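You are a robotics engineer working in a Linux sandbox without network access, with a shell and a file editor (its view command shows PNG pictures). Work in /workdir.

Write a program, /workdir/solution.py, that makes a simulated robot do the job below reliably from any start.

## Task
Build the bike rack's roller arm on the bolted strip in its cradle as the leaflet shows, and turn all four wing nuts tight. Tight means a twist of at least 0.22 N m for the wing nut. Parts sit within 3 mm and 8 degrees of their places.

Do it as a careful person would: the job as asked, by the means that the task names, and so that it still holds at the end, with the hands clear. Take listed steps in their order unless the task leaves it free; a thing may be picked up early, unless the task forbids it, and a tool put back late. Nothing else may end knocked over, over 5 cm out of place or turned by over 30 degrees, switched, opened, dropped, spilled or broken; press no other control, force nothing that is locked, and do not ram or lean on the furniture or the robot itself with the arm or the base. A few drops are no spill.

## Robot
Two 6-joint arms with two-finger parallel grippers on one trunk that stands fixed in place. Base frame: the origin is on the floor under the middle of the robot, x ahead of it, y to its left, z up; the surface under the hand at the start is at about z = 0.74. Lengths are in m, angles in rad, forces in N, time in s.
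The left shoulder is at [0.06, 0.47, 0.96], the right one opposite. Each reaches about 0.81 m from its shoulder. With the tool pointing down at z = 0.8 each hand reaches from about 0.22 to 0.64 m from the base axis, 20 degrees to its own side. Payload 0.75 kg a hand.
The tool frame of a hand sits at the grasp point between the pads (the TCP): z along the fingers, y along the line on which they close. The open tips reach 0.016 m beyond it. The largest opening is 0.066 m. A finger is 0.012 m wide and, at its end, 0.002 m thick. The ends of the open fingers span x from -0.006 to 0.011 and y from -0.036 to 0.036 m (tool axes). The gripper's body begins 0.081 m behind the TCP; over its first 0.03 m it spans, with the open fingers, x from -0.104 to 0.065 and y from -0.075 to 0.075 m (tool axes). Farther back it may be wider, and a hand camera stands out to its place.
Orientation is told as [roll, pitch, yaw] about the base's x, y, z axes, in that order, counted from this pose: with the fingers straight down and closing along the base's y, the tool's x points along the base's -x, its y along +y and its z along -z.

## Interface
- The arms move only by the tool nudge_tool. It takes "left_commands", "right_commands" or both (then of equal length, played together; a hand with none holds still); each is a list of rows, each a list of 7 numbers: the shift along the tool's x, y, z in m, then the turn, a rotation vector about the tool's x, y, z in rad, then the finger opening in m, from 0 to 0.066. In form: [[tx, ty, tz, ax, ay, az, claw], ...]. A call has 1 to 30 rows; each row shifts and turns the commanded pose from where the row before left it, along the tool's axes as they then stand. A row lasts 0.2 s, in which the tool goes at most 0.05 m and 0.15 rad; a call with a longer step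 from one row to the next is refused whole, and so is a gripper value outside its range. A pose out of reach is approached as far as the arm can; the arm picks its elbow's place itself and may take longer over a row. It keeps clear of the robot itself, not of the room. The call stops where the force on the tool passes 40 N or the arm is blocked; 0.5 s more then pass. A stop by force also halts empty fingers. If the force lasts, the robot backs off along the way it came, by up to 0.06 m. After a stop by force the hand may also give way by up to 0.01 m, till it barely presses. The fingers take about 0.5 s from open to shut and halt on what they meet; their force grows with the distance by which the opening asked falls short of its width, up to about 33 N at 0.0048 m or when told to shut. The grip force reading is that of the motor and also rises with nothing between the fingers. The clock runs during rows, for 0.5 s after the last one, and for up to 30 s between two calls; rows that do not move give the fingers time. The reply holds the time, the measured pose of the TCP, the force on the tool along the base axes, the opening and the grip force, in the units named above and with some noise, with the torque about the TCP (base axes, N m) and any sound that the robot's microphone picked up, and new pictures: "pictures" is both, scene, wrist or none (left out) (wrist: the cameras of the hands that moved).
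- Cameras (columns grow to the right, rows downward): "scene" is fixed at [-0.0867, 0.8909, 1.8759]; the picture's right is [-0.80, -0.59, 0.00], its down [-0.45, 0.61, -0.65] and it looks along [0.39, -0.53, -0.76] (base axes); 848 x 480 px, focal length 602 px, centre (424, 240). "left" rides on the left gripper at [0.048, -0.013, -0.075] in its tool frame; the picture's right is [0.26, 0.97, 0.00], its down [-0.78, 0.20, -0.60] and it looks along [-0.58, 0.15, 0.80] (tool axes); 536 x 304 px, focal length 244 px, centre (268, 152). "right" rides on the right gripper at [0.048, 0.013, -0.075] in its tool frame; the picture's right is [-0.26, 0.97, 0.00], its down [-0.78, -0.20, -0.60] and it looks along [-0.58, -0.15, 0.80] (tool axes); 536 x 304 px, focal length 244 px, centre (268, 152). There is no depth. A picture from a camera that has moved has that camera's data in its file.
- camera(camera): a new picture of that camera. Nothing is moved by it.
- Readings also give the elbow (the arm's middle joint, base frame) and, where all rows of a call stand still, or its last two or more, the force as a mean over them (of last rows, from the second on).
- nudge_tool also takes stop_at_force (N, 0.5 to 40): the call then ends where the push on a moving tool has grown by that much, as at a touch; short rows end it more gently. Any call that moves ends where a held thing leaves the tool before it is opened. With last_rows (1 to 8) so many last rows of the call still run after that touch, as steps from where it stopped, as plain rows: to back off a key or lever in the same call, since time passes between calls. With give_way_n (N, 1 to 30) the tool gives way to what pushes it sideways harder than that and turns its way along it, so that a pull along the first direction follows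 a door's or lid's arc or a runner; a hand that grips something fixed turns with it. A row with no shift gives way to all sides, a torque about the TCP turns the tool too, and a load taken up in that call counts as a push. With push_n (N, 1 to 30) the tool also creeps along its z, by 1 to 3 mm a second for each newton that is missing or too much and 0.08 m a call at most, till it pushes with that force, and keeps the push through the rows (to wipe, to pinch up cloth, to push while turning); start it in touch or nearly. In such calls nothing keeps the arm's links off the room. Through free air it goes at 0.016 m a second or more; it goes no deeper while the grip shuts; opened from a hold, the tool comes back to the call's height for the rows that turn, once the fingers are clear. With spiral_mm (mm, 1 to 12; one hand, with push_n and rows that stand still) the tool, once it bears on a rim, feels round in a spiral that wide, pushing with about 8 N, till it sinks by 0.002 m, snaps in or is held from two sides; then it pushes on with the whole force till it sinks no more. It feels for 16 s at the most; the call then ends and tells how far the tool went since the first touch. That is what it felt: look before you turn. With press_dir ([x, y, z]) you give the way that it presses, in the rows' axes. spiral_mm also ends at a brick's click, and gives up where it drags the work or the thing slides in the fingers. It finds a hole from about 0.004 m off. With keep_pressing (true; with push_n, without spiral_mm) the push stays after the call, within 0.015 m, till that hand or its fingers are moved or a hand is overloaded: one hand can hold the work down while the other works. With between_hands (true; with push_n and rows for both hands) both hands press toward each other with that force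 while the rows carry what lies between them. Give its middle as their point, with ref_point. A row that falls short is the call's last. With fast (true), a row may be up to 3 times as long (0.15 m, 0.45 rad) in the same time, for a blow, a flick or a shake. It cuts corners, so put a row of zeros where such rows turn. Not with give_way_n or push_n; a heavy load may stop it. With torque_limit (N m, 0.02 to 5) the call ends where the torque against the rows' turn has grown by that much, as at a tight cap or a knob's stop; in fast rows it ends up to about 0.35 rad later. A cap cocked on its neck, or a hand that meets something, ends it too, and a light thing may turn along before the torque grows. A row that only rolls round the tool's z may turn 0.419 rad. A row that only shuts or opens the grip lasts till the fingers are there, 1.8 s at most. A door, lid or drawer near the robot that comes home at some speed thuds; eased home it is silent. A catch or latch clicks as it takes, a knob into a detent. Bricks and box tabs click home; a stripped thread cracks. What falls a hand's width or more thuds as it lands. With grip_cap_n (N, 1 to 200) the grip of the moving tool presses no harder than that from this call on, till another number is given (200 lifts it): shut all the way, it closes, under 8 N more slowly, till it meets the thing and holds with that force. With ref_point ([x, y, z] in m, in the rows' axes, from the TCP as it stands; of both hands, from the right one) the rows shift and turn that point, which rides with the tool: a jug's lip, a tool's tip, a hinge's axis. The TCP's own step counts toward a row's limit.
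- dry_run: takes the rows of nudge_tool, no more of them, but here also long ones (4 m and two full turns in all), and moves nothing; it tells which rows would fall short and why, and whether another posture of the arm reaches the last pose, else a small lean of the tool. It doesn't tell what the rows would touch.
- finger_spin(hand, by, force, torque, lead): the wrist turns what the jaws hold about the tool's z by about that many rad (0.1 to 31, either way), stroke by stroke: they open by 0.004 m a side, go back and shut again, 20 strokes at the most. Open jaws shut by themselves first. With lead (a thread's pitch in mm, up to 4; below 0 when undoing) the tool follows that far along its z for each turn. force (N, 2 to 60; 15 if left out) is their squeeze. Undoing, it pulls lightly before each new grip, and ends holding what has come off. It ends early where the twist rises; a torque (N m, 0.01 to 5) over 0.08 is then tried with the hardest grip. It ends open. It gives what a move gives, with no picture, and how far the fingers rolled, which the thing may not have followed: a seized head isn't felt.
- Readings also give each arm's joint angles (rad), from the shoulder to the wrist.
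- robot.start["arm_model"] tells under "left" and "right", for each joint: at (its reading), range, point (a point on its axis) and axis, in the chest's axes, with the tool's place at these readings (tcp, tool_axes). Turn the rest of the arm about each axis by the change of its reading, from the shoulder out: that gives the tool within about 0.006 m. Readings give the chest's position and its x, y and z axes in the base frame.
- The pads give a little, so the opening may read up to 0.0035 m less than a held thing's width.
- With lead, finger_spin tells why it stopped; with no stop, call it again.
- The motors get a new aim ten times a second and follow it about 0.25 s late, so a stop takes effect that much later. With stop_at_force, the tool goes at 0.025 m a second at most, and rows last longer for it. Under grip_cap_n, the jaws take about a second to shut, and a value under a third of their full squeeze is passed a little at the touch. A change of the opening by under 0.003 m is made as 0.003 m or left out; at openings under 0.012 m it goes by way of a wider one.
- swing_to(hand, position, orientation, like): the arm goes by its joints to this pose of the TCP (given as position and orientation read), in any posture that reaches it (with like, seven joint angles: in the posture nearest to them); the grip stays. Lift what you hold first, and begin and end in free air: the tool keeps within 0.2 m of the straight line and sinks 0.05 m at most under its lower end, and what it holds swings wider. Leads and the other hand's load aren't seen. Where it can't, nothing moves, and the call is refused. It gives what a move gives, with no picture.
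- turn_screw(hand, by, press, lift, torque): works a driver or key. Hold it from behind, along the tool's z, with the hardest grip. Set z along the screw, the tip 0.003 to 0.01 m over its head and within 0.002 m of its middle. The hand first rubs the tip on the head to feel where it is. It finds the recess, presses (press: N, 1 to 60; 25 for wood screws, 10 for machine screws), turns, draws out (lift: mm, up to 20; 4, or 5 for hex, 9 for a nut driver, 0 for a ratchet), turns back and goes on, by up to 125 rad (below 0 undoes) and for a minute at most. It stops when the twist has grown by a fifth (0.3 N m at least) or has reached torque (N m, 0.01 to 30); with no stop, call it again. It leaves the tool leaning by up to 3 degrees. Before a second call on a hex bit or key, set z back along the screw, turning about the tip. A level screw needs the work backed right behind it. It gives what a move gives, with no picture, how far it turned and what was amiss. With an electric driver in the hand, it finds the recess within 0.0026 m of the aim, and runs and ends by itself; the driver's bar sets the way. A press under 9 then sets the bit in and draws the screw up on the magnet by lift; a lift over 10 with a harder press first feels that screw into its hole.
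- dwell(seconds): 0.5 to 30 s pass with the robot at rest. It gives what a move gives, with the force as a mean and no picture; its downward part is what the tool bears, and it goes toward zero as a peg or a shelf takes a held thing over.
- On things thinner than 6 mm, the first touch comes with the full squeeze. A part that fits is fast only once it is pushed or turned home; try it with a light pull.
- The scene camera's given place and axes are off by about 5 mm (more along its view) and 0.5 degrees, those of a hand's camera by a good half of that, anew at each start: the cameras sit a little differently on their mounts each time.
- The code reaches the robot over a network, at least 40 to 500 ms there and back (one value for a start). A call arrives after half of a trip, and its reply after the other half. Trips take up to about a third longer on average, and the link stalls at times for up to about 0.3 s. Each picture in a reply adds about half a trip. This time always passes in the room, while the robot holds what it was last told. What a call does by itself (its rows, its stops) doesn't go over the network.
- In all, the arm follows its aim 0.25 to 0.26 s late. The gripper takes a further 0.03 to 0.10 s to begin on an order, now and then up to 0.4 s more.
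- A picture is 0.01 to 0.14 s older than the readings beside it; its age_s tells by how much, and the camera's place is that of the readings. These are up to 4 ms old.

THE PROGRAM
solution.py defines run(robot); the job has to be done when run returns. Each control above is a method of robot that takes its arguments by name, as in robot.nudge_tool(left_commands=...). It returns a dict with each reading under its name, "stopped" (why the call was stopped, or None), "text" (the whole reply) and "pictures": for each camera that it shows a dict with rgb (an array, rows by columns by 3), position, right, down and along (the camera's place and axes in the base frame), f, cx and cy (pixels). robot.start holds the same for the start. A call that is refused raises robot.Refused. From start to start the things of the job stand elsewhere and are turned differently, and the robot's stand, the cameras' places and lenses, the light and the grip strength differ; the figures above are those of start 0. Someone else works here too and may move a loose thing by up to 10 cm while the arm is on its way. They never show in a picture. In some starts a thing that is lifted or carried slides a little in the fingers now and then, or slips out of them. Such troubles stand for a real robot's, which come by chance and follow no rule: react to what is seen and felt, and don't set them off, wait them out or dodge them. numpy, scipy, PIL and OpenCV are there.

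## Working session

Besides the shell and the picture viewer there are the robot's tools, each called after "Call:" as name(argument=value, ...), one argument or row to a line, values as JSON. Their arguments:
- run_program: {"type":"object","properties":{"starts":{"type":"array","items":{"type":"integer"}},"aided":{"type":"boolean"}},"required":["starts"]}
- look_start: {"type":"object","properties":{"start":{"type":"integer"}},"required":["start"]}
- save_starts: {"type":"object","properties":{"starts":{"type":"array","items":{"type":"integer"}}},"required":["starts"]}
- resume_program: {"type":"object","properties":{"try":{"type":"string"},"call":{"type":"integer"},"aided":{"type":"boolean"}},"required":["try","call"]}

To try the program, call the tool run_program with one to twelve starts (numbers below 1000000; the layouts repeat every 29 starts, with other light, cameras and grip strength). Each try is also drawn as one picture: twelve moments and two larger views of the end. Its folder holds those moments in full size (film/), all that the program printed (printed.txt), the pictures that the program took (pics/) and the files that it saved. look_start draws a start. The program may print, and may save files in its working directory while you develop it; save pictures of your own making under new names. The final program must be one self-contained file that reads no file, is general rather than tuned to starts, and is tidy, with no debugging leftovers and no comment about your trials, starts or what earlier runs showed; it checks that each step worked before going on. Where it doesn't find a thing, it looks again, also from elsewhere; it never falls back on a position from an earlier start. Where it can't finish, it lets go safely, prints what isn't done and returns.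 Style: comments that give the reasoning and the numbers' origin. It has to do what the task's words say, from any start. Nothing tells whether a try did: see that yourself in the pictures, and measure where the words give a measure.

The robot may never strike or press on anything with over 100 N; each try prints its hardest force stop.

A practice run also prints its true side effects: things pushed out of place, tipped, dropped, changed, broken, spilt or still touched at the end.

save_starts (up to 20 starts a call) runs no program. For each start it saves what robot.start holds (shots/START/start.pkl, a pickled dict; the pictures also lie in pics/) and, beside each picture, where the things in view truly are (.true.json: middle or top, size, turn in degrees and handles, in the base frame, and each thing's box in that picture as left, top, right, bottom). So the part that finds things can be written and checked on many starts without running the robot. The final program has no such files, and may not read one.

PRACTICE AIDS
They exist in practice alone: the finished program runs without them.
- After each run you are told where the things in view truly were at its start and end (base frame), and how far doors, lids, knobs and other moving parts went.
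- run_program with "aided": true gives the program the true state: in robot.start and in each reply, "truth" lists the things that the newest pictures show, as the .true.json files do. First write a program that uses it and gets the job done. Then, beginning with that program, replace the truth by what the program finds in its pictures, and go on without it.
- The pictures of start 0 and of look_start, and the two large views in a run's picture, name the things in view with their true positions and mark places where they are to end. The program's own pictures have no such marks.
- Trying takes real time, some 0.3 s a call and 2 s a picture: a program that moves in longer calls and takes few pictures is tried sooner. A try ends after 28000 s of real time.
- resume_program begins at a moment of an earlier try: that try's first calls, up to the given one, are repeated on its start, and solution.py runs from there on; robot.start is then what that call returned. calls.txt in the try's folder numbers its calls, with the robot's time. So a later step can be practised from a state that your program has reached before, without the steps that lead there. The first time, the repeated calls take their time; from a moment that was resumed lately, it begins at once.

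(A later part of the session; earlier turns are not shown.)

```bash
cd /workdir; cat src/07_parts.py src/08_world.py
```

```text
# ---------------------------------------------------------------- the parts

class Kind:
    """A kind of part, with its hole along z and its origin in the middle. `width` is what the fingers span.
    The sizes are those measured in close pictures; `bevel` is what its rounded edges take off the visible length."""

    def __init__(self, name, width, length, sides=24, bevel=0.0006, shape=None):
        self.name, self.width, self.length, self.sides = name, width, length, sides
        end = length / 2 - bevel
        self.shape = shape or Shape([prism(width / 2, -end, end, sides)],
                                    [((0, 0, way * length / 2), 0.0043, way) for way in (1, -1)], 0.003)
        self.skin = np.vstack([solid.skin(0.008) for solid in self.shape.solids])


WING = np.array([(7.0, -8.8), (10.7, -8.7), (19.5, 1.7), (19.0, 8.2), (15.7, 10.2), (11.3, 8.0), (6.7, -1.0)]) / 1000
NUT = Kind("wing nut", 0.039, 0.022, sides=2, shape=Shape(
    [prism(0.0078, -0.011, -0.0016)] + [Solid([[x, way * y, z] for y, z in WING for x in (-0.0015, 0.0015)]) for way in (1, -1)],
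    [((0, 0, -0.011), 0.0042, -1), ((0, 0, -0.0016), 0.0042, 1)], 0.0015))
NUT_FOOT = np.array([0, 0, -NUT.length / 2])
WASHER = Kind("washer", 0.024, 0.005)
ROLLER = Kind("roller", 0.035, 0.06)
PULLEY = Kind("pulley", 0.05, 0.014)
SHORT = Kind("short spacer", 0.0353, 0.028, sides=8, bevel=0.0003)
LONG = Kind("long spacer", 0.0353, 0.071, sides=8, bevel=0.0003)

BOLT_TIP = BOLT_TOP + 0.003             # a part first touches the bolt's rounded end here
STRIP_SEEN = np.outer(STRIP / 2 + [0.0004, 0.0004, 0], (-1, 1))      # the bright wood seems a little larger than it is


def strip_shape(origin, within=np.inf):
    """The top strip, with its origin this far along it."""
    return Shape([box(STRIP_SEEN[0], STRIP_SEEN[1] - origin, STRIP_SEEN[2])],
                 [((0, y - origin, way * STRIP[2] / 2), 0.0043, way) for y in BOLT_Y for way in (1, -1)], 0.004, within)


STRIP_SHAPE = strip_shape(0)
# Each hand deals with its own end of the top strip, as a part whose origin is in the end hole.
STRIP_ENDS = {index: Kind("top strip", STRIP[0], STRIP[2], shape=strip_shape(BOLT_Y[index], 0.16)) for index in (0, 3)}


def bolt_solid(foot, y=0.0):
    """A bolt with its chamfered end; the origin is the top of its full width."""
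    ring = heading(np.arange(24) * np.pi / 12)
    return Solid(np.vstack([radius * ring + (0, y, z) for radius, z in ((0.0039, foot), (0.0039, 0), (0.0031, 0.0016))]))


def bolt_site(index, strip_top):
    """One bolt with the strip that it stands out of."""
    foot = strip_top - BOLT_TOP
    strip = box(STRIP_SEEN[0], STRIP_SEEN[1] - BOLT_Y[index], (foot - STRIP[2], foot))
    bolts = [bolt_solid(foot, y - BOLT_Y[index]) for y in BOLT_Y]
    return Shape([strip] + bolts, [((0, y - BOLT_Y[index], foot), 0.0048, 1) for y in BOLT_Y],
                 [0.005] + [0.002 if k == index else 0.005 for k in range(4)], within=0.19)


BUILT_TOP = STRIP_TOP + LONG.length + STRIP[2]          # the top strip's upper face, once it is on
BOLT_SITES = [[bolt_site(index, top) for index in range(4)] for top in (STRIP_TOP, BUILT_TOP)]
BOLT_FACE = np.vstack([radius * heading(np.arange(12) * np.pi / 6) for radius in (0.001, 0.0022)]) + 0.0016 * UP
BOLT_ENDS = [Shape([bolt_solid(top - BOLT_TOP)], spacing=0.0015, within=0.02) for top in (STRIP_TOP, BUILT_TOP)]


def fixture_shape(fixture, kinds):
    return [box(*np.c_[centre - half, centre + half]) for owner, kind, centre, half in BLOCKS if owner == fixture and kind in kinds]


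def board_shape(bare, collared):
    """A board with a 6 mm peg at all but one of its eight places. Those for flat parts stand on a collar."""
    solids = fixture_shape(LEFT_BOARD, ["plate"])
    for k, at in enumerate((x, y) for x in (-0.105, -0.035, 0.035, 0.105) for y in (-0.033, 0.033)):
        foot = BOARD_TOP + COLLAR * (k in collared)
        solids += [prism(0.003, foot, foot + 0.006, 12, at)] * (k != bare)
        solids += [prism(0.0075, BOARD_TOP, foot, 12, at)] if k in collared else []
    return Shape(solids, spacing=0.006)


COLLAR = 0.008
BOLTED_SHAPE = Shape(fixture_shape(CRADLE, ["strip"]) + [prism(0.004, STRIP_TOP, BOLT_TIP, 12, (0, y)) for y in BOLT_Y], spacing=0.006)
CRADLE_SHAPE = Shape(fixture_shape(CRADLE, ["plate", "stop"]), spacing=0.006)
REST_SHAPE = Shape(fixture_shape(SPARE, ["stop"]), spacing=0.006)
BOARD_SHAPES = [board_shape(bare=5, collared=(2, 3)), board_shape(bare=6, collared=(2, 3, 4))]
# The leaflet is an A3 sheet on a tent-shaped stand; its origin is under the middle of its lower edge.
LEAFLET_SHAPE = Shape([Solid([[x, y, z] for x, z in ((0, TABLE), (0.135, 1.0), (0.2, TABLE)) for y in (-0.21, 0.21)])], spacing=0.008)
# The plate that carries the arms, and the arms' turrets.
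STAND_SHAPE = Shape([box((-0.3, 0.195), (-0.62, 0.62), (0.7, 0.84))] + [prism(0.09, 0.84, 1.0, 12, (0.06, y)) for y in (-0.47, 0.47)], spacing=1)
HAND_BULK = Shape([box((-0.11, 0.07), (-0.08, 0.08), (-0.24, 0.02))], spacing=1)

# What goes on which bolt, step by step as the leaflet shows.
STACKING = [[(WASHER, 0), (WASHER, 3), (SHORT, 2)],
            [(ROLLER, 0), (ROLLER, 3), (PULLEY, 2)],
            [(WASHER, 0), (WASHER, 3), (SHORT, 2)],
            [(LONG, 1)]]


class Part(Body):
    def __init__(self, kind, pose):
        super().__init__(kind.shape, pose)
        self.kind = kind
        self.score, self.views = 1.0, []        # how well it was recognised, and in which views
        self.failures = 0                       # a cost for what has gone wrong with it
        self.turns = 0.0                        # of a nut on a bolt: how far it has been turned
        self.dragged = np.zeros(3)              # the way in which it was last dragged
        self.stops = 0                          # how often it has been put down on its way


# ---------------------------------------------------------------- the world and moves through it

def hand_skin():
    """Points all over one finger (shut, on the +y side) and over the rest of the left hand, in the tool's axes."""
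    blade, knuckle = (Solid(hull) for hull in finger_hulls(0)[:2])
    fine, coarse = blade.skin(0.0035), blade.skin(0.008)
    finger = np.vstack([fine[fine[:, 2] > -0.008], coarse[coarse[:, 2] <= -0.008], knuckle.skin(0.011)])
    rail = box((-0.026, 0.026), (-0.075, 0.075), (-0.1, -0.079))
    bracket = box((-0.106, -0.028), (-0.024, 0.024), (-0.135, -0.095))
    camera = box((0.026, 0.065), (-0.025, -0.001), (-0.095, -0.068))
    body = np.vstack([solid.skin(0.011) for solid in (rail, bracket, camera)] + [prism(0.042, -0.23, -0.11, 12).skin(0.025)])
    return finger, body


FINGER_SKIN, PALM_SKIN = hand_skin()
SAFE_HEIGHT = 0.915         # above this, nothing but the leaflet is in the way


def hand_points(arm, opening, held=None):
    """The hand's points, and the margin for each: none at the fingertips, 7 mm where the model is rough."""
    finger = FINGER_SKIN + [0, opening / 2, 0]
    points = np.vstack([finger, finger * [1, -1, 1], PALM_SKIN * [1, arm.sign, 1]])
    margin = np.interp(points[:, 2], [-0.08, -0.04, 0.005], [0.007, 0.004, 0.0])
    if held is None:
        return points, margin
    return np.vstack([points, held.pose.out(held.kind.skin)]), np.r_[margin, np.zeros(len(held.kind.skin))]


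@functools.cache
def fingers_shape(width):
    return Shape([Solid(hull) for hull in finger_hulls(width)], spacing=1)


def backed(pose, distance):
    """A tool pose drawn back along its fingers."""
    return pose.shifted(-np.asarray(distance)[..., None] * pose.z)


def parking(arm):
    """Out of the other arm's way, near its own shoulder."""
    return Pose((0.25, 0.45 * arm.sign, 1.05), TOOL_DOWN)


class World:
    """What is known to stand where."""

    def __init__(self, arms, bench):
        self.arms, self.bench = arms, bench
        self.bolted = Body(BOLTED_SHAPE, bench.frame(CRADLE))
        self.cradle = Body(CRADLE_SHAPE, bench.frame(CRADLE))
        self.rest = Body(REST_SHAPE, bench.frame(SPARE))
        self.top_strip = Body(STRIP_SHAPE, bench.frame(SPARE).shifted([0, 0, 0.7685]))
        self.boards = [Body(shape, bench.frame(board)) for shape, board in zip(BOARD_SHAPES, (LEFT_BOARD, RIGHT_BOARD))]
        self.others = [Body(STAND_SHAPE, Pose())]
        self.loose = []
        self.stacks = [[] for _ in BOLT_Y]
        self.strip_on = False

    def bodies(self, but=()):
        found = [self.bolted, self.cradle, self.rest, self.top_strip] + self.boards + self.others + self.loose + sum(self.stacks, [])
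        return [body for body in found if body not in but]

    def bolt(self, index):
        """The pose of a bolt's top."""
        return self.bolted.pose @ Pose((0, BOLT_Y[index], BOLT_TOP))

    def move_cradle(self, shift, yaw, pivot):
        """Notes that the cradle has moved, with all that it carries."""
        for body in [self.bolted, self.cradle] + sum(self.stacks, []) + [self.top_strip] * self.strip_on:
            body.pose = body.pose.turned(yaw * UP, pivot).shifted(shift * [1, 1, 0])

    def note_bolt(self, index, point):
        """Follows the loose cradle where a bolt is seen farther off than the arms' errors explain.
        A push on an end bolt swings it about its other end."""
        known = self.bolt(index).p
        if norm((point - known)[:2]) > 0.004:
            self.move_cradle(point - known, (known - point)[0] / (2 * BOLT_Y[index]) if index in STRIP_ENDS else 0, known)

    def seat(self, index, kind):
        """The height at which the next part's underside comes to rest. A nut first rests on the thread's start, 7 mm under the tip."""
        return BOLT_TIP - 0.007 if kind is NUT else STRIP_TOP + sum(part.kind.length for part in self.stacks[index])

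    def shelves(self):
        """The flat tops that a dropped part may land on, besides the table and the boards: each a body and one of its solids."""
        tops = [self.bolted, self.top_strip] + [stack[-1] for stack in self.stacks if stack and not self.strip_on]
        return [(body, body.shape.solids[0]) for body in tops] + [(self.cradle, solid) for solid in self.cradle.shape.solids]

    def on_shelf(self, points):
        return self.floor(points) > BOARD_TOP + 0.001

    def floor(self, points):
        """The height of the table, board or shelf under points. One that is over 15 mm above a point does not count."""
        height, flat = np.full(points.shape[:-1], TABLE), points.reshape(-1, 3)
        for body, solid in [(board, board.shape.solids[0]) for board in self.boards] + self.shelves():
            corners = body.pose.out(solid.corners)
            top = corners[:, 2].max()
            if len(flat) and (flat.min(0) < corners.max(0))[:2].all() and (flat.max(0) > corners.min(0))[:2].all():
                over = solid.gap(body.pose.into(points * [1, 1, 0] + corners[:, 2].mean() * UP)) < 0
                height = np.maximum(height, top * (over & (points[..., 2] > top - 0.015)))
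        return height

    def on_floor(self, tools, opening):
        """Tool poses raised until no fingertip is in the floor under it, and by how much."""
        tips = tools.out([[x, way * (opening / 2 + y), 0.016] for x in (-0.0016, 0.008) for y in (0, 0.0028) for way in (1, -1)])
        rise = np.maximum((self.floor(tips) - tips[..., 2]).max(-1), 0)
        return tools.shifted(rise[..., None] * UP), rise

    def free_spots(self, room):
        """Points of the table in front of the cradle with this much room round them."""
        points = self.cradle.pose.out([[x, y, TABLE] for x in (-0.11, -0.16) for y in np.arange(-0.3, 0.31, 0.05)])
        return points[np.min([body.gap(points + 0.005 * UP, 0.1) for body in self.bodies()], 0) > room]

    def clearance(self, arm, poses, opening, held=None, but=(), also=(), cap=0.03):
        """For each tool pose, the least distance between the hand (with what it holds) and anything else."""
        points, margin = hand_points(arm, opening, held)
        flat = poses.out(points).reshape(-1, 3)
        gap = np.minimum(flat[:, 2] - TABLE, cap)
        for body in self.bodies(but) + list(also):
            gap = np.minimum(gap, body.gap(flat, cap))
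        return (gap.reshape(-1, len(points)) - margin).min(1)

    def is_clear(self, arm, path):
        """Whether a path of motor angles keeps 15 mm from everything, or at least draws away from tight ends."""
        fine = np.vstack([np.linspace(a, b, 3, endpoint=False) for a, b in zip(path[:-1], path[1:])] + [path[-1:]])
        poses = arm.true_pose(fine)
        gaps = self.clearance(arm, poses, arm.width, arm.held, also=[Body(HAND_BULK, other.pose) for other in self.arms if other is not arm])
        gone = np.r_[0, np.cumsum(norm(np.diff(poses.p, axis=0)))]
        wanted = np.minimum(np.minimum(gaps[0] + 0.2 * gone, gaps[-1] + 0.2 * (gone[-1] - gone)), 0.015)
        return (gaps > wanted - 0.002).all()

    def raised(self, arm, pose, height):
        """The motor angles along the straight way up from a pose, until the whole hand is at this height."""
        rise = max(height - pose.out(hand_points(arm, arm.width, arm.held)[0])[:, 2].min(), 0)
        heights = np.linspace(0, rise, int(rise / 0.025) + 2)
        return np.clip(arm.motors_for(pose.shifted(heights[:, None] * UP)), JOINT_LOW - 0.04, JOINT_HIGH + 0.04)

    def way(self, arm, goal):
        """The legs of the lowest clear way to a pose: directly, or up, across and down."""
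        direct = arm.joint_path(arm.q, arm.motors_for(goal))
        if self.is_clear(arm, np.vstack([arm.q, direct])):
            return [direct]
        for height, pull in [(0.81, 0), (0.85, 0)] + [(SAFE_HEIGHT, pull) for pull in np.arange(0, 0.91, 0.15)]:
            up, down = self.raised(arm, arm.pose, height), self.raised(arm, goal, height)[::-1]
            # Leaning the shoulder back lifts the hand; the bend fades out toward both ends.
            across = np.linspace(up[-1], down[0], len(arm.joint_path(up[-1], down[0])) + 1 + int(20 * pull))
            across[:, 1] = np.maximum(across[:, 1] - pull * np.sin(np.linspace(0, np.pi, len(across))) ** 0.7, JOINT_LOW[1])
            if self.is_clear(arm, across):
                return [leg[1:] for leg in (up, across, down) if np.abs(leg[-1] - leg[0]).max() > 1e-3]
        raise Trouble("no clear way for the arm")

    def go(self, arm, goal):
        """Takes the tool to a pose. A long leg may end a centimetre off, so the last step starts from fresh readings."""
        *legs, last = self.way(arm, goal)
        for leg in filter(len, legs + [last[:-1], last[-1:]]):
            arm.follow(leg)
        dbg("arrived", off=arm.pose.p - goal.p)

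    def park(self, arm):
        if norm(arm.pose.p - parking(arm).p) > 0.04:
            self.go(arm, parking(arm))
```

```bash
cd /workdir; cat src/10_find.py; cat exp/log.py exp/common.py exp/full.py exp/e19.py
```

```text
# ---------------------------------------------------------------- finding things

def evidence(view, kind):
    """How much each pixel looks like this kind of part. The limits are those of the parts' tints against the
    table's in many pictures: nylon and steel are grey, plywood is striped, the roller yellower, the pulley red."""
    if kind is PULLEY:
        return ramp(-view.green, 0.1, 0.25)
    if kind is ROLLER:
        return ramp(view.green, 0.003, 0.022) * ramp(-view.blue, -0.3, -0.18)
    texture = blur(norm(np.dstack(np.gradient(np.log(blur(view.rgb, 0.5).mean(2) + 6)))), 1.5)
    busy = ramp(texture / np.percentile(texture[view.free > 0], 30), 1.9, 4.8)
    if kind is WASHER:
        return ramp(view.light, 0.1, 0.35) * ramp(view.blue, 0.38, 0.5) * ramp(-view.blue, -0.85, -0.75)
    if kind is NUT:
        return np.maximum(busy, ramp(view.light, 0.1, 0.35)) * ramp(view.blue, 0.2, 0.4) * ramp(-view.blue, -0.85, -0.74)
    return busy * ramp(-view.blue, -0.5, -0.38) * ramp(view.green, -0.08, -0.04)


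def interior(kind):
    """Points that fill a part, short of its faces."""
    points = np.random.default_rng(0).uniform(-1, 1, (6000, 3)) * np.abs(kind.shape.corners).max(0)
    return points[np.min([solid.gap(points) for solid in kind.shape.solids], 0) < -0.0008][:60]


INTERIORS = {kind: interior(kind) for kind in GRASPS}
LETTERING = [(x, y, 0.76) for x in (-0.037, -0.021) for y in (0.032, 0.107)]        # white on the cradle, like a washer or a nut
SURE_NUT = 0.64         # a bare bolt with a loose nut against it scores up to 0.6


def nut_score(fit, views):
    """How surely a fit on the top strip shows a nut: mostly 0.65 to 0.9 for a nut, and under 0.5 for the bare bolt."""
    inside = fit.pose.out(INTERIORS[NUT])
    return fit.share + 0.3 * np.mean([sample(evidence(view, NUT).astype(np.float32), view.project(inside)).mean() for view in views])


def guesses(kind, foot):
    """The poses in which a part may be met over a point of a board or of the table."""
    yaws = about(2, np.arange(12) * np.pi / 6)
    turns = [yaws[0]]
    if kind is NUT:     # upright; on a wing's edge; on the side of its hub and one wing; on both wing tips; with these down over a board's edge
        turns = [*yaws[:6]] + [yaw @ about(1, tilt) @ about(2, roll) for yaw in yaws for tilt, roll in
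                               ((0.8, np.pi / 2), (np.pi / 2, -0.33), (np.pi / 2, 0.33), (2.04, 0), (2.4, 0))]
    else:               # on its side or rim
        turns += [yaw @ about(0, np.pi / 2) for yaw in yaws[:6]]
    if kind in (SHORT, PULLEY, WASHER):         # leaning on a peg or on an edge
        turns += [yaw @ about(1, 0.35) for yaw in yaws[::2]]
    poses = [resting(kind, foot, turned) for turned in turns]
    return poses + [poses[0].shifted(COLLAR * UP)] * (kind in (WASHER, PULLEY))          # on a peg's collar


class Search:
    """Finds loose parts in some views: first by their colours, where all views agree, then by their edges.
    It covers the table and the boards or, with `raised`, the shelves."""

    def __init__(self, world, views, raised=False):
        self.world, self.views, self.raised = world, views, raised
        self.evidence = functools.cache(lambda view, kind: (evidence(view, kind) * self.unlike[view]).astype(np.float32))
        fixed = [body for body in world.bodies() if body not in world.boards + world.loose]
        self.open, self.unlike = {}, dict.fromkeys(views, 1)
        for view in views:
            covered = np.any([view.covers(body) for body in fixed], 0)
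            # The boards' own edges and pegs would pass for parts.
            plates, pegs = (np.any([view.outline(board.pose.out(solid.corners)) for board in world.boards
                                    for solid in board.shape.solids[which]], 0) for which in (slice(1), slice(1, None)))
            doubtful = (grown(plates, 3) & grown(~plates, 3)) | grown(pegs, 1)
            self.open[view] = view.free * ~grown(covered, 3) * np.where(doubtful, 0.1, 1).astype(np.float32)
            for shelf, solid in world.shelves() if raised else ():
                self.open_shelf(view, shelf, solid, fixed)
            self.open[view][view.outline(world.cradle.pose.out(LETTERING))] = 0

    def open_shelf(self, view, shelf, solid, fixed):
        """Adds the bare top of a shelf to what a view shows. On a pale strip, only what differs from it counts."""
        corners = shelf.pose.out(solid.corners)
        top = corners[:, 2].max()
        face = view.outline(corners[corners[:, 2] > corners[:, 2].mean()]) & (view.free > 0)
        points = view.at_height(np.argwhere(face)[:, ::-1], top + 0.001)
        face[face] = ~np.any([body.hides(view.camera.p, points) for body in fixed], 0)
        face = ~grown(~face, 3)
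        self.open[view][face] = 1
        if shelf in (self.world.bolted, self.world.top_strip):
            tints = np.dstack([2 * view.blue, view.light])
            own = blur(tints * face[..., None], 30) / (blur(face, 30)[..., None] + 1e-6)
            self.unlike[view] = np.where(face, ramp(blur(norm(tints - own), 1), 0.15, 0.4), self.unlike[view])

    def agreement(self, kind, points, views):
        """The mean evidence for points; near views count most, and what few views see counts less."""
        total = weights = 0
        for view in views:
            uv = view.project(points)
            weight = sample(self.open[view], uv) * np.minimum((0.33 / norm(points - view.camera.p)) ** 3, 1.5)
            total, weights = total + weight * sample(self.evidence(view, kind), uv), weights + weight
        return total / (weights + 0.15)

    def spots(self, kind, middle, reach):
        """Places that may hold such a part, the likeliest first."""
        step = 0.004
        cells = np.stack(np.meshgrid(*[np.arange(-r, r, step) for r in reach], 0.0, indexing="ij"), -1)[:, :, 0] + [*middle[:2], 0]
        floor = self.world.floor(cells + UP) if self.raised else (TABLE + BOARD_TOP) / 2
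        cells[..., 2] = floor + (0.0085 if kind is NUT else 0.0125 if kind.length < 0.02 else 0.0175)
        score = self.agreement(kind, cells, self.views) * (self.world.on_shelf(cells) if self.raised else 1)
        score = blur(score, 0.2 * kind.width / step)
        # The table begins 0.25 m in front of the cradle; what lies on the floor beyond it is of no account.
        score[self.world.cradle.pose.into(cells)[..., 0] < -0.235] = 0
        peaks = (score > 0.2) & (score >= cv2.dilate(score, np.ones((7, 7), np.uint8)))
        return cells[peaks][np.argsort(-score[peaks])]

    def nearest(self, point, count=5):
        """The nearest views that show a place well or, failing two of those, at all."""
        shown = {view: sample(self.open[view], view.project(point + 0.01 * CORNERS)).mean() for view in self.views}
        least = 0.5 if sum(share > 0.5 for share in shown.values()) > 1 else 0.2
        return sorted((view for view in self.views if shown[view] > least), key=lambda view: norm(view.camera.p - point))[:count]

    def judge(self, kind, fit, views):
        """From 0 to 1: edges along the contour, the right colour inside, and resting on something."""
        colour = self.agreement(kind, fit.pose.out(INTERIORS[kind]), views).mean()
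        skin = fit.pose.out(kind.skin)
        under = (skin[:, 2] - self.world.floor(skin)).min()
        return fit.share * ramp(colour, 0.15, 0.65) ** 0.5 * (1 - 0.5 * ramp(-under, 0.002, 0.008) - 0.5 * ramp(under, 0.009, 0.02))

    def part_at(self, kind, spot, others):
        """The part of this kind that best explains the views round a spot."""
        views = self.nearest(spot)
        if not views:
            return None
        foot = np.r_[spot[:2], self.world.floor(spot)]
        shifts = np.array([[x, y, 0] for x in np.linspace(-1, 1, 9) for y in np.linspace(-1, 1, 9)]) * 0.45 * kind.shape.radius
        starts = []
        for pose in guesses(kind, foot):
            fill = self.agreement(kind, pose.out(INTERIORS[kind]) + shifts[:, None], views).mean(1)
            starts.append((fill.max(), pose.shifted(shifts[fill.argmax()])))
        starts.sort(key=lambda start: -start[0])
        unsure = [slide(0.004), slide(0.002, [UP]), twist(0.16), twist(0.12, np.eye(3)[:2])]
        fits = [Fit(Part(kind, pose), views, unsure, others, 1000, 1) for _, pose in starts[:30 if kind is NUT else 7]]
        fits.sort(key=lambda fit: -self.judge(kind, fit, views))
        fits = [Fit(Part(kind, fit.pose), views, [0.6 * way for way in unsure], others, 500, 2) for fit in fits[:4]]
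        best = max(fits, key=lambda fit: self.judge(kind, fit, views))
        part = Part(kind, best.pose)
        part.score, part.views = self.judge(kind, best, views), views
        return part

    def parts(self, wanted, middle, reach, known=()):
        """Up to the wanted number of each kind. Those that are easiest to tell come first; each then hides what is behind it."""
        found = []
        for kinds in ((PULLEY,), (WASHER,), (ROLLER, LONG, SHORT), (NUT,)):
            taken, rivals = list(known) + found, []
            for kind in kinds:
                spots = [spot for spot in self.spots(kind, middle, reach) if all(part.gap(spot[None], 1)[0] > 0.003 for part in taken)]
                rivals += [self.part_at(kind, spot, taken) for spot in spots[:2 * wanted[kind] + 4 if wanted[kind] else 0]]
            for part in sorted(filter(None, rivals), key=lambda part: -part.score):
                inside = part.pose.out(INTERIORS[part.kind])
                apart = all((other.gap(inside, 1) < 0).mean() < 0.1 and norm(other.pose.p - part.pose.p) > 0.015 for other in list(known) + found)
                if part.score > 0.3 and apart and sum(other.kind is part.kind for other in found) < wanted[part.kind]:
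                    found.append(part)
        return found


def find_leaflet(world, views):
    """The leaflet's stand, from its white face against the table in front of it and beside it."""
    white = [blur(ramp(view.light, 0.1, 0.35) * ramp(view.blue, 0.3, 0.45), 2) for view in views]
    face = [[0.52 * h, y, TABLE + h] for h in (0.012, 0.05, 0.1) for y in np.linspace(-0.2, 0.2, 7)]
    ground = [[-0.012, y, TABLE] for y in np.linspace(-0.2, 0.2, 7)] + [[0.52 * h, y, TABLE + h] for h in (0.012, 0.05, 0.1) for y in (-0.225, 0.225)]

    def contrast(places):
        points = Pose(places * [1, 1, 0], about(2, places[:, 2])).out(face + ground)
        total = weights = 0
        for view, image in zip(views, white):
            uv = view.project(points)
            total, weights = total + sample(image * view.free, uv), weights + sample(view.free, uv)
        mean = total / (weights + 0.3)
        return mean[:, :len(face)].mean(1) - mean[:, len(face):].mean(1)

    place = world.bench.places[CRADLE] + [0.25, 0, 0]
    for span in ([0.15, 0.4, 0.45], [0.03, 0.05, 0.1]):
        places = place + np.stack(np.meshgrid(*[np.linspace(-s, s, 17) for s in span]), -1).reshape(-1, 3)
        score = contrast(places)
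        place = places[score.argmax()]
    if score.max() < 0.25:
        raise Trouble("the leaflet is not to be seen")
    return Body(LEAFLET_SHAPE, Pose(place * [1, 1, 0], about(2, place[2])))


def look_pose(arm, target, facing, distance, tilt, lowest=0.925):
    """A tool pose that shows a point clear of the fingers, which is 19 degrees from the middle of the picture.
    The tool leans outward as far as its reach needs; unless told otherwise, it stays above the bolts."""
    ray = arm.mount.R @ unit([0, -0.336, 1])
    outward = np.cross(unit((target - arm.shoulder) * [1, 1, 0]), UP)
    for lean in np.arange(0, 0.7, 0.05):
        tool = turn(lean * outward) @ about(2, facing) @ about(1, -tilt) @ TOOL_DOWN
        pose = Pose(target - tool @ (distance * ray + arm.mount.p), tool)
        if arm.room(pose) > 0.02 and pose.p[2] > lowest:
            return pose
    return None


def survey(arms, offset):
    """Calibrates both arms on the fixtures, and gives the world with the views that were taken of it.
    `offset` shifts all viewpoints sideways."""
    bench, views = Bench(arms), []

    def visit(arm, poses):
        taken = []
        for pose in filter(None, poses):
            arm.swing(pose.shifted([0, offset * arm.sign, 0]))
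            taken.append(look(arm))
        arm.swing(parking(arm))
        return taken

    for arm in arms:
        arm.error = np.zeros(len(ERROR_SIZE))
        arm.swing(parking(arm))
    # Nothing is known yet, so the first looks are from over the leaflet's height. Their many wrist poses tell its offsets apart.
    for arm in arms:
        own = visit(arm, [Pose((x, arm.sign * y, 1.05), about(2, arm.sign * facing) @ about(1, -tilt) @ TOOL_DOWN)
                          for x, y, facing, tilt in ((0.3, 0.22, 0, 0), (0.42, 0.22, 0, 0), (0.46, 0.42, 0, 0.2),
                                                     (0.33, 0.48, -0.9, 0), (0.45, 0.45, -1.57, 0), (0.4, 0.2, 1.2, 0))])
        bench.mounts[arm] = fit_mount(arm, own)
        bench.rough_wrist(arm, own)
        views += own
    bench.locate(views)
    bench.adjust(views, (10, 6, 3, 2))
    # Closer looks at each peg board and at each half of the cradle, placed from the cradle's middle.
    for arm in arms:
        views += visit(arm, [look_pose(arm, np.r_[bench.places[CRADLE, :2] + (x, arm.sign * y), 0.755], arm.sign * facing, 0.29, tilt)
                             for x, y, facing, tilt in ((-0.165, 0.39, 0, 0), (-0.025, 0.39, 0, 0), (0.115, 0.39, 0, 0),
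                                                        (0.05, 0.48, -1.5, 0), (-0.05, 0.27, -1.5, 0), (-0.1, 0.36, 1.0, 0.2),
                                                        (0.02, 0.22, 0, -0.15), (0.03, 0.16, -0.8, 0.1), (0.02, 0.03, -0.4, 0.2))])
    bench.adjust(views, (5, 3, 2))
    # The long edges have brought both arms into one frame. Only now can the strips' ends be trusted, one seen by each arm.
    bench.locate(views)
    bench.ends = True
    if not any(bench.adjust(views, (10, 6, 3, 2)) > 0.8 and bench.ends_fit(views) for _ in range(3)):
        raise Trouble("the pictures do not agree on where the fixtures are")
    world = World(arms, bench)
    world.others.append(find_leaflet(world, views))
    return world, views


import pickle, time, traceback, sys
np.set_printoptions(precision=4, suppress=True, linewidth=200)
LOG = []; DBG = []; STATES = []
def plain(v):
    if isinstance(v, Pose): return ('pose', v.p.copy(), v.R.copy())
    if isinstance(v, (list, tuple)): return [plain(x) for x in v]
    return v
def dbg(tag, *a, **k):
    if tag == 'state': return STATES.append((len(LOG) - 1, a[1:], state_of(a[0])))
    DBG.append((len(LOG) - 1, tag, plain(a), {n: plain(v) for n, v in k.items()}))
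class Logged:
    def __init__(s, robot):
        s.r = robot; s.start = robot.start; s.Refused = robot.Refused; s.log = LOG; LOG.append(('start', {}, robot.start))
    def __getattr__(s, name):
        def call(**kw):
            r = getattr(s.r, name)(**kw); s.log.append((name, kw, r)); return r
        return call
    def dump(s):
        pickle.dump(s.log, open('log.pkl', 'wb')); pickle.dump((DBG, STATES), open('dbg.pkl', 'wb'))
_run = globals().get('run')
def run(robot):
    robot = Logged(robot)
    try: main(robot)
    except Exception as e: print("EXC", repr(e)[:150], [(f.name, f.lineno) for f in traceback.extract_tb(e.__traceback__)][3:])
    finally: robot.dump()
_print = print
def print(*a):
    t = ' '.join(map(str, a)); _print(t.replace('Trying again: ', '').replace('a move was stopped: stopped in ', '')[:260 if t.startswith('EXC') else 70])
NAMED = {k.name: k for k in GRASPS}
def state_of(w):
    P = lambda p: (p.kind.name, p.pose.p, p.pose.R, p.failures, p.turns, p.stops)
    return dict(cradle=(w.cradle.pose.p, w.cradle.pose.R), places=w.bench.places.copy(), bleed=w.bench.bleed.copy(), errors=[a.error.copy() for a in w.arms], loose=[P(p) for p in w.loose],
                stacks=[[P(p) for p in s] for s in w.stacks], top=(w.top_strip.pose.p, w.top_strip.pose.R), leaflet=(w.others[1].pose.p, w.others[1].pose.R),
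                strip_on=w.strip_on, opening=[a.opening for a in w.arms], mounts=[(a.mount.p, a.mount.R) for a in w.arms],
                held=[P(a.held) if a.held and hasattr(a.held, 'kind') else None for a in w.arms])
def world_of(S, arms):
    def P(t):
        p = Part(NAMED[t[0]], Pose(t[1], t[2])); p.failures = t[3]; p.turns, p.stops = t[4:] if len(t) > 4 else (0, 0); return p
    for a, e, o, m, h in zip(arms, S['errors'], S['opening'], S['mounts'], S['held']): a.error = e; a.opening = o; a.mount = Pose(*m); a.held = P(h) if h else None
    B = Bench(arms); B.ends = True; B.places = S['places']; B.bleed = S['bleed']; w = World(arms, B)
    w.loose = [P(t) for t in S['loose']]; w.stacks = [[P(t) for t in s] for s in S['stacks']]
    w.top_strip.pose = Pose(*S['top']); w.others.append(Body(LEAFLET_SHAPE, Pose(*S['leaflet']))); w.strip_on = S['strip_on']
    if 'cradle' in S: w.cradle.pose = w.bolted.pose = Pose(*S['cradle'])
    return w
def restore(robot, run, call):
    """call: index in that run's own log"""
    S = [s for c, _, s in pickle.load(open('/workdir/runs/%s/dbg.pkl' % run, 'rb'))[1] if c == call or call < 0][-1]
    st = pickle.load(open('/workdir/shots/%s/start.pkl' % run.split('_start')[1], 'rb'))
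    now = robot.start; robot.start = st
    arms = [Arm(robot, s) for s in ('left', 'right')]; robot.start = now
    for a in arms: a.read(now)
    return world_of(S, arms)
def mm(v): return np.round(np.array(v) * 1e3, 1)
def main(robot): _run(robot)
# recovery practice: lets go of parts beside the bolt on purpose
_thread = Fitter.thread; DROPPED = set(); RNG = np.random.default_rng()
def thread(self, hands, indices, tool_axes):
    arm = hands.arms[0]; kind = arm.held.kind; key = (kind.name, indices[0], len(self.world.stacks[indices[0]]))
    if len(indices) == 1 and key not in DROPPED:
        DROPPED.add(key)
        if kind is NUT or RNG.random() < .45:
            bolt = self.world.bolt(indices[0]).p
            for _ in range(30):
                side = RNG.uniform(.018, .042) * heading(RNG.uniform(0, 7))
                tool = upright(Pose(bolt + side + (0.021 + kind.length / 2) * UP, tool_axes[0] @ arm.held.pose.R)) @ arm.held.pose.inv()
                if arm.room(tool) > -.03 and self.world.clearance(arm, tool[None], arm.width, arm.held)[0] > .005: break
            self.world.go(arm, tool); arm.held = None; hands.grip(OPEN); hands.grip(0)
            raise Trouble('DROP %s %s at %d' % (kind.name, mm(side)[:2], len(LOG)))
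    return _thread(self, hands, indices, tool_axes)
Fitter.thread = thread
def tighten(self, index):
    self.world.stacks[index][-1].turns = 3
NutFitter.tighten = tighten
def main(robot): _run(robot)
```

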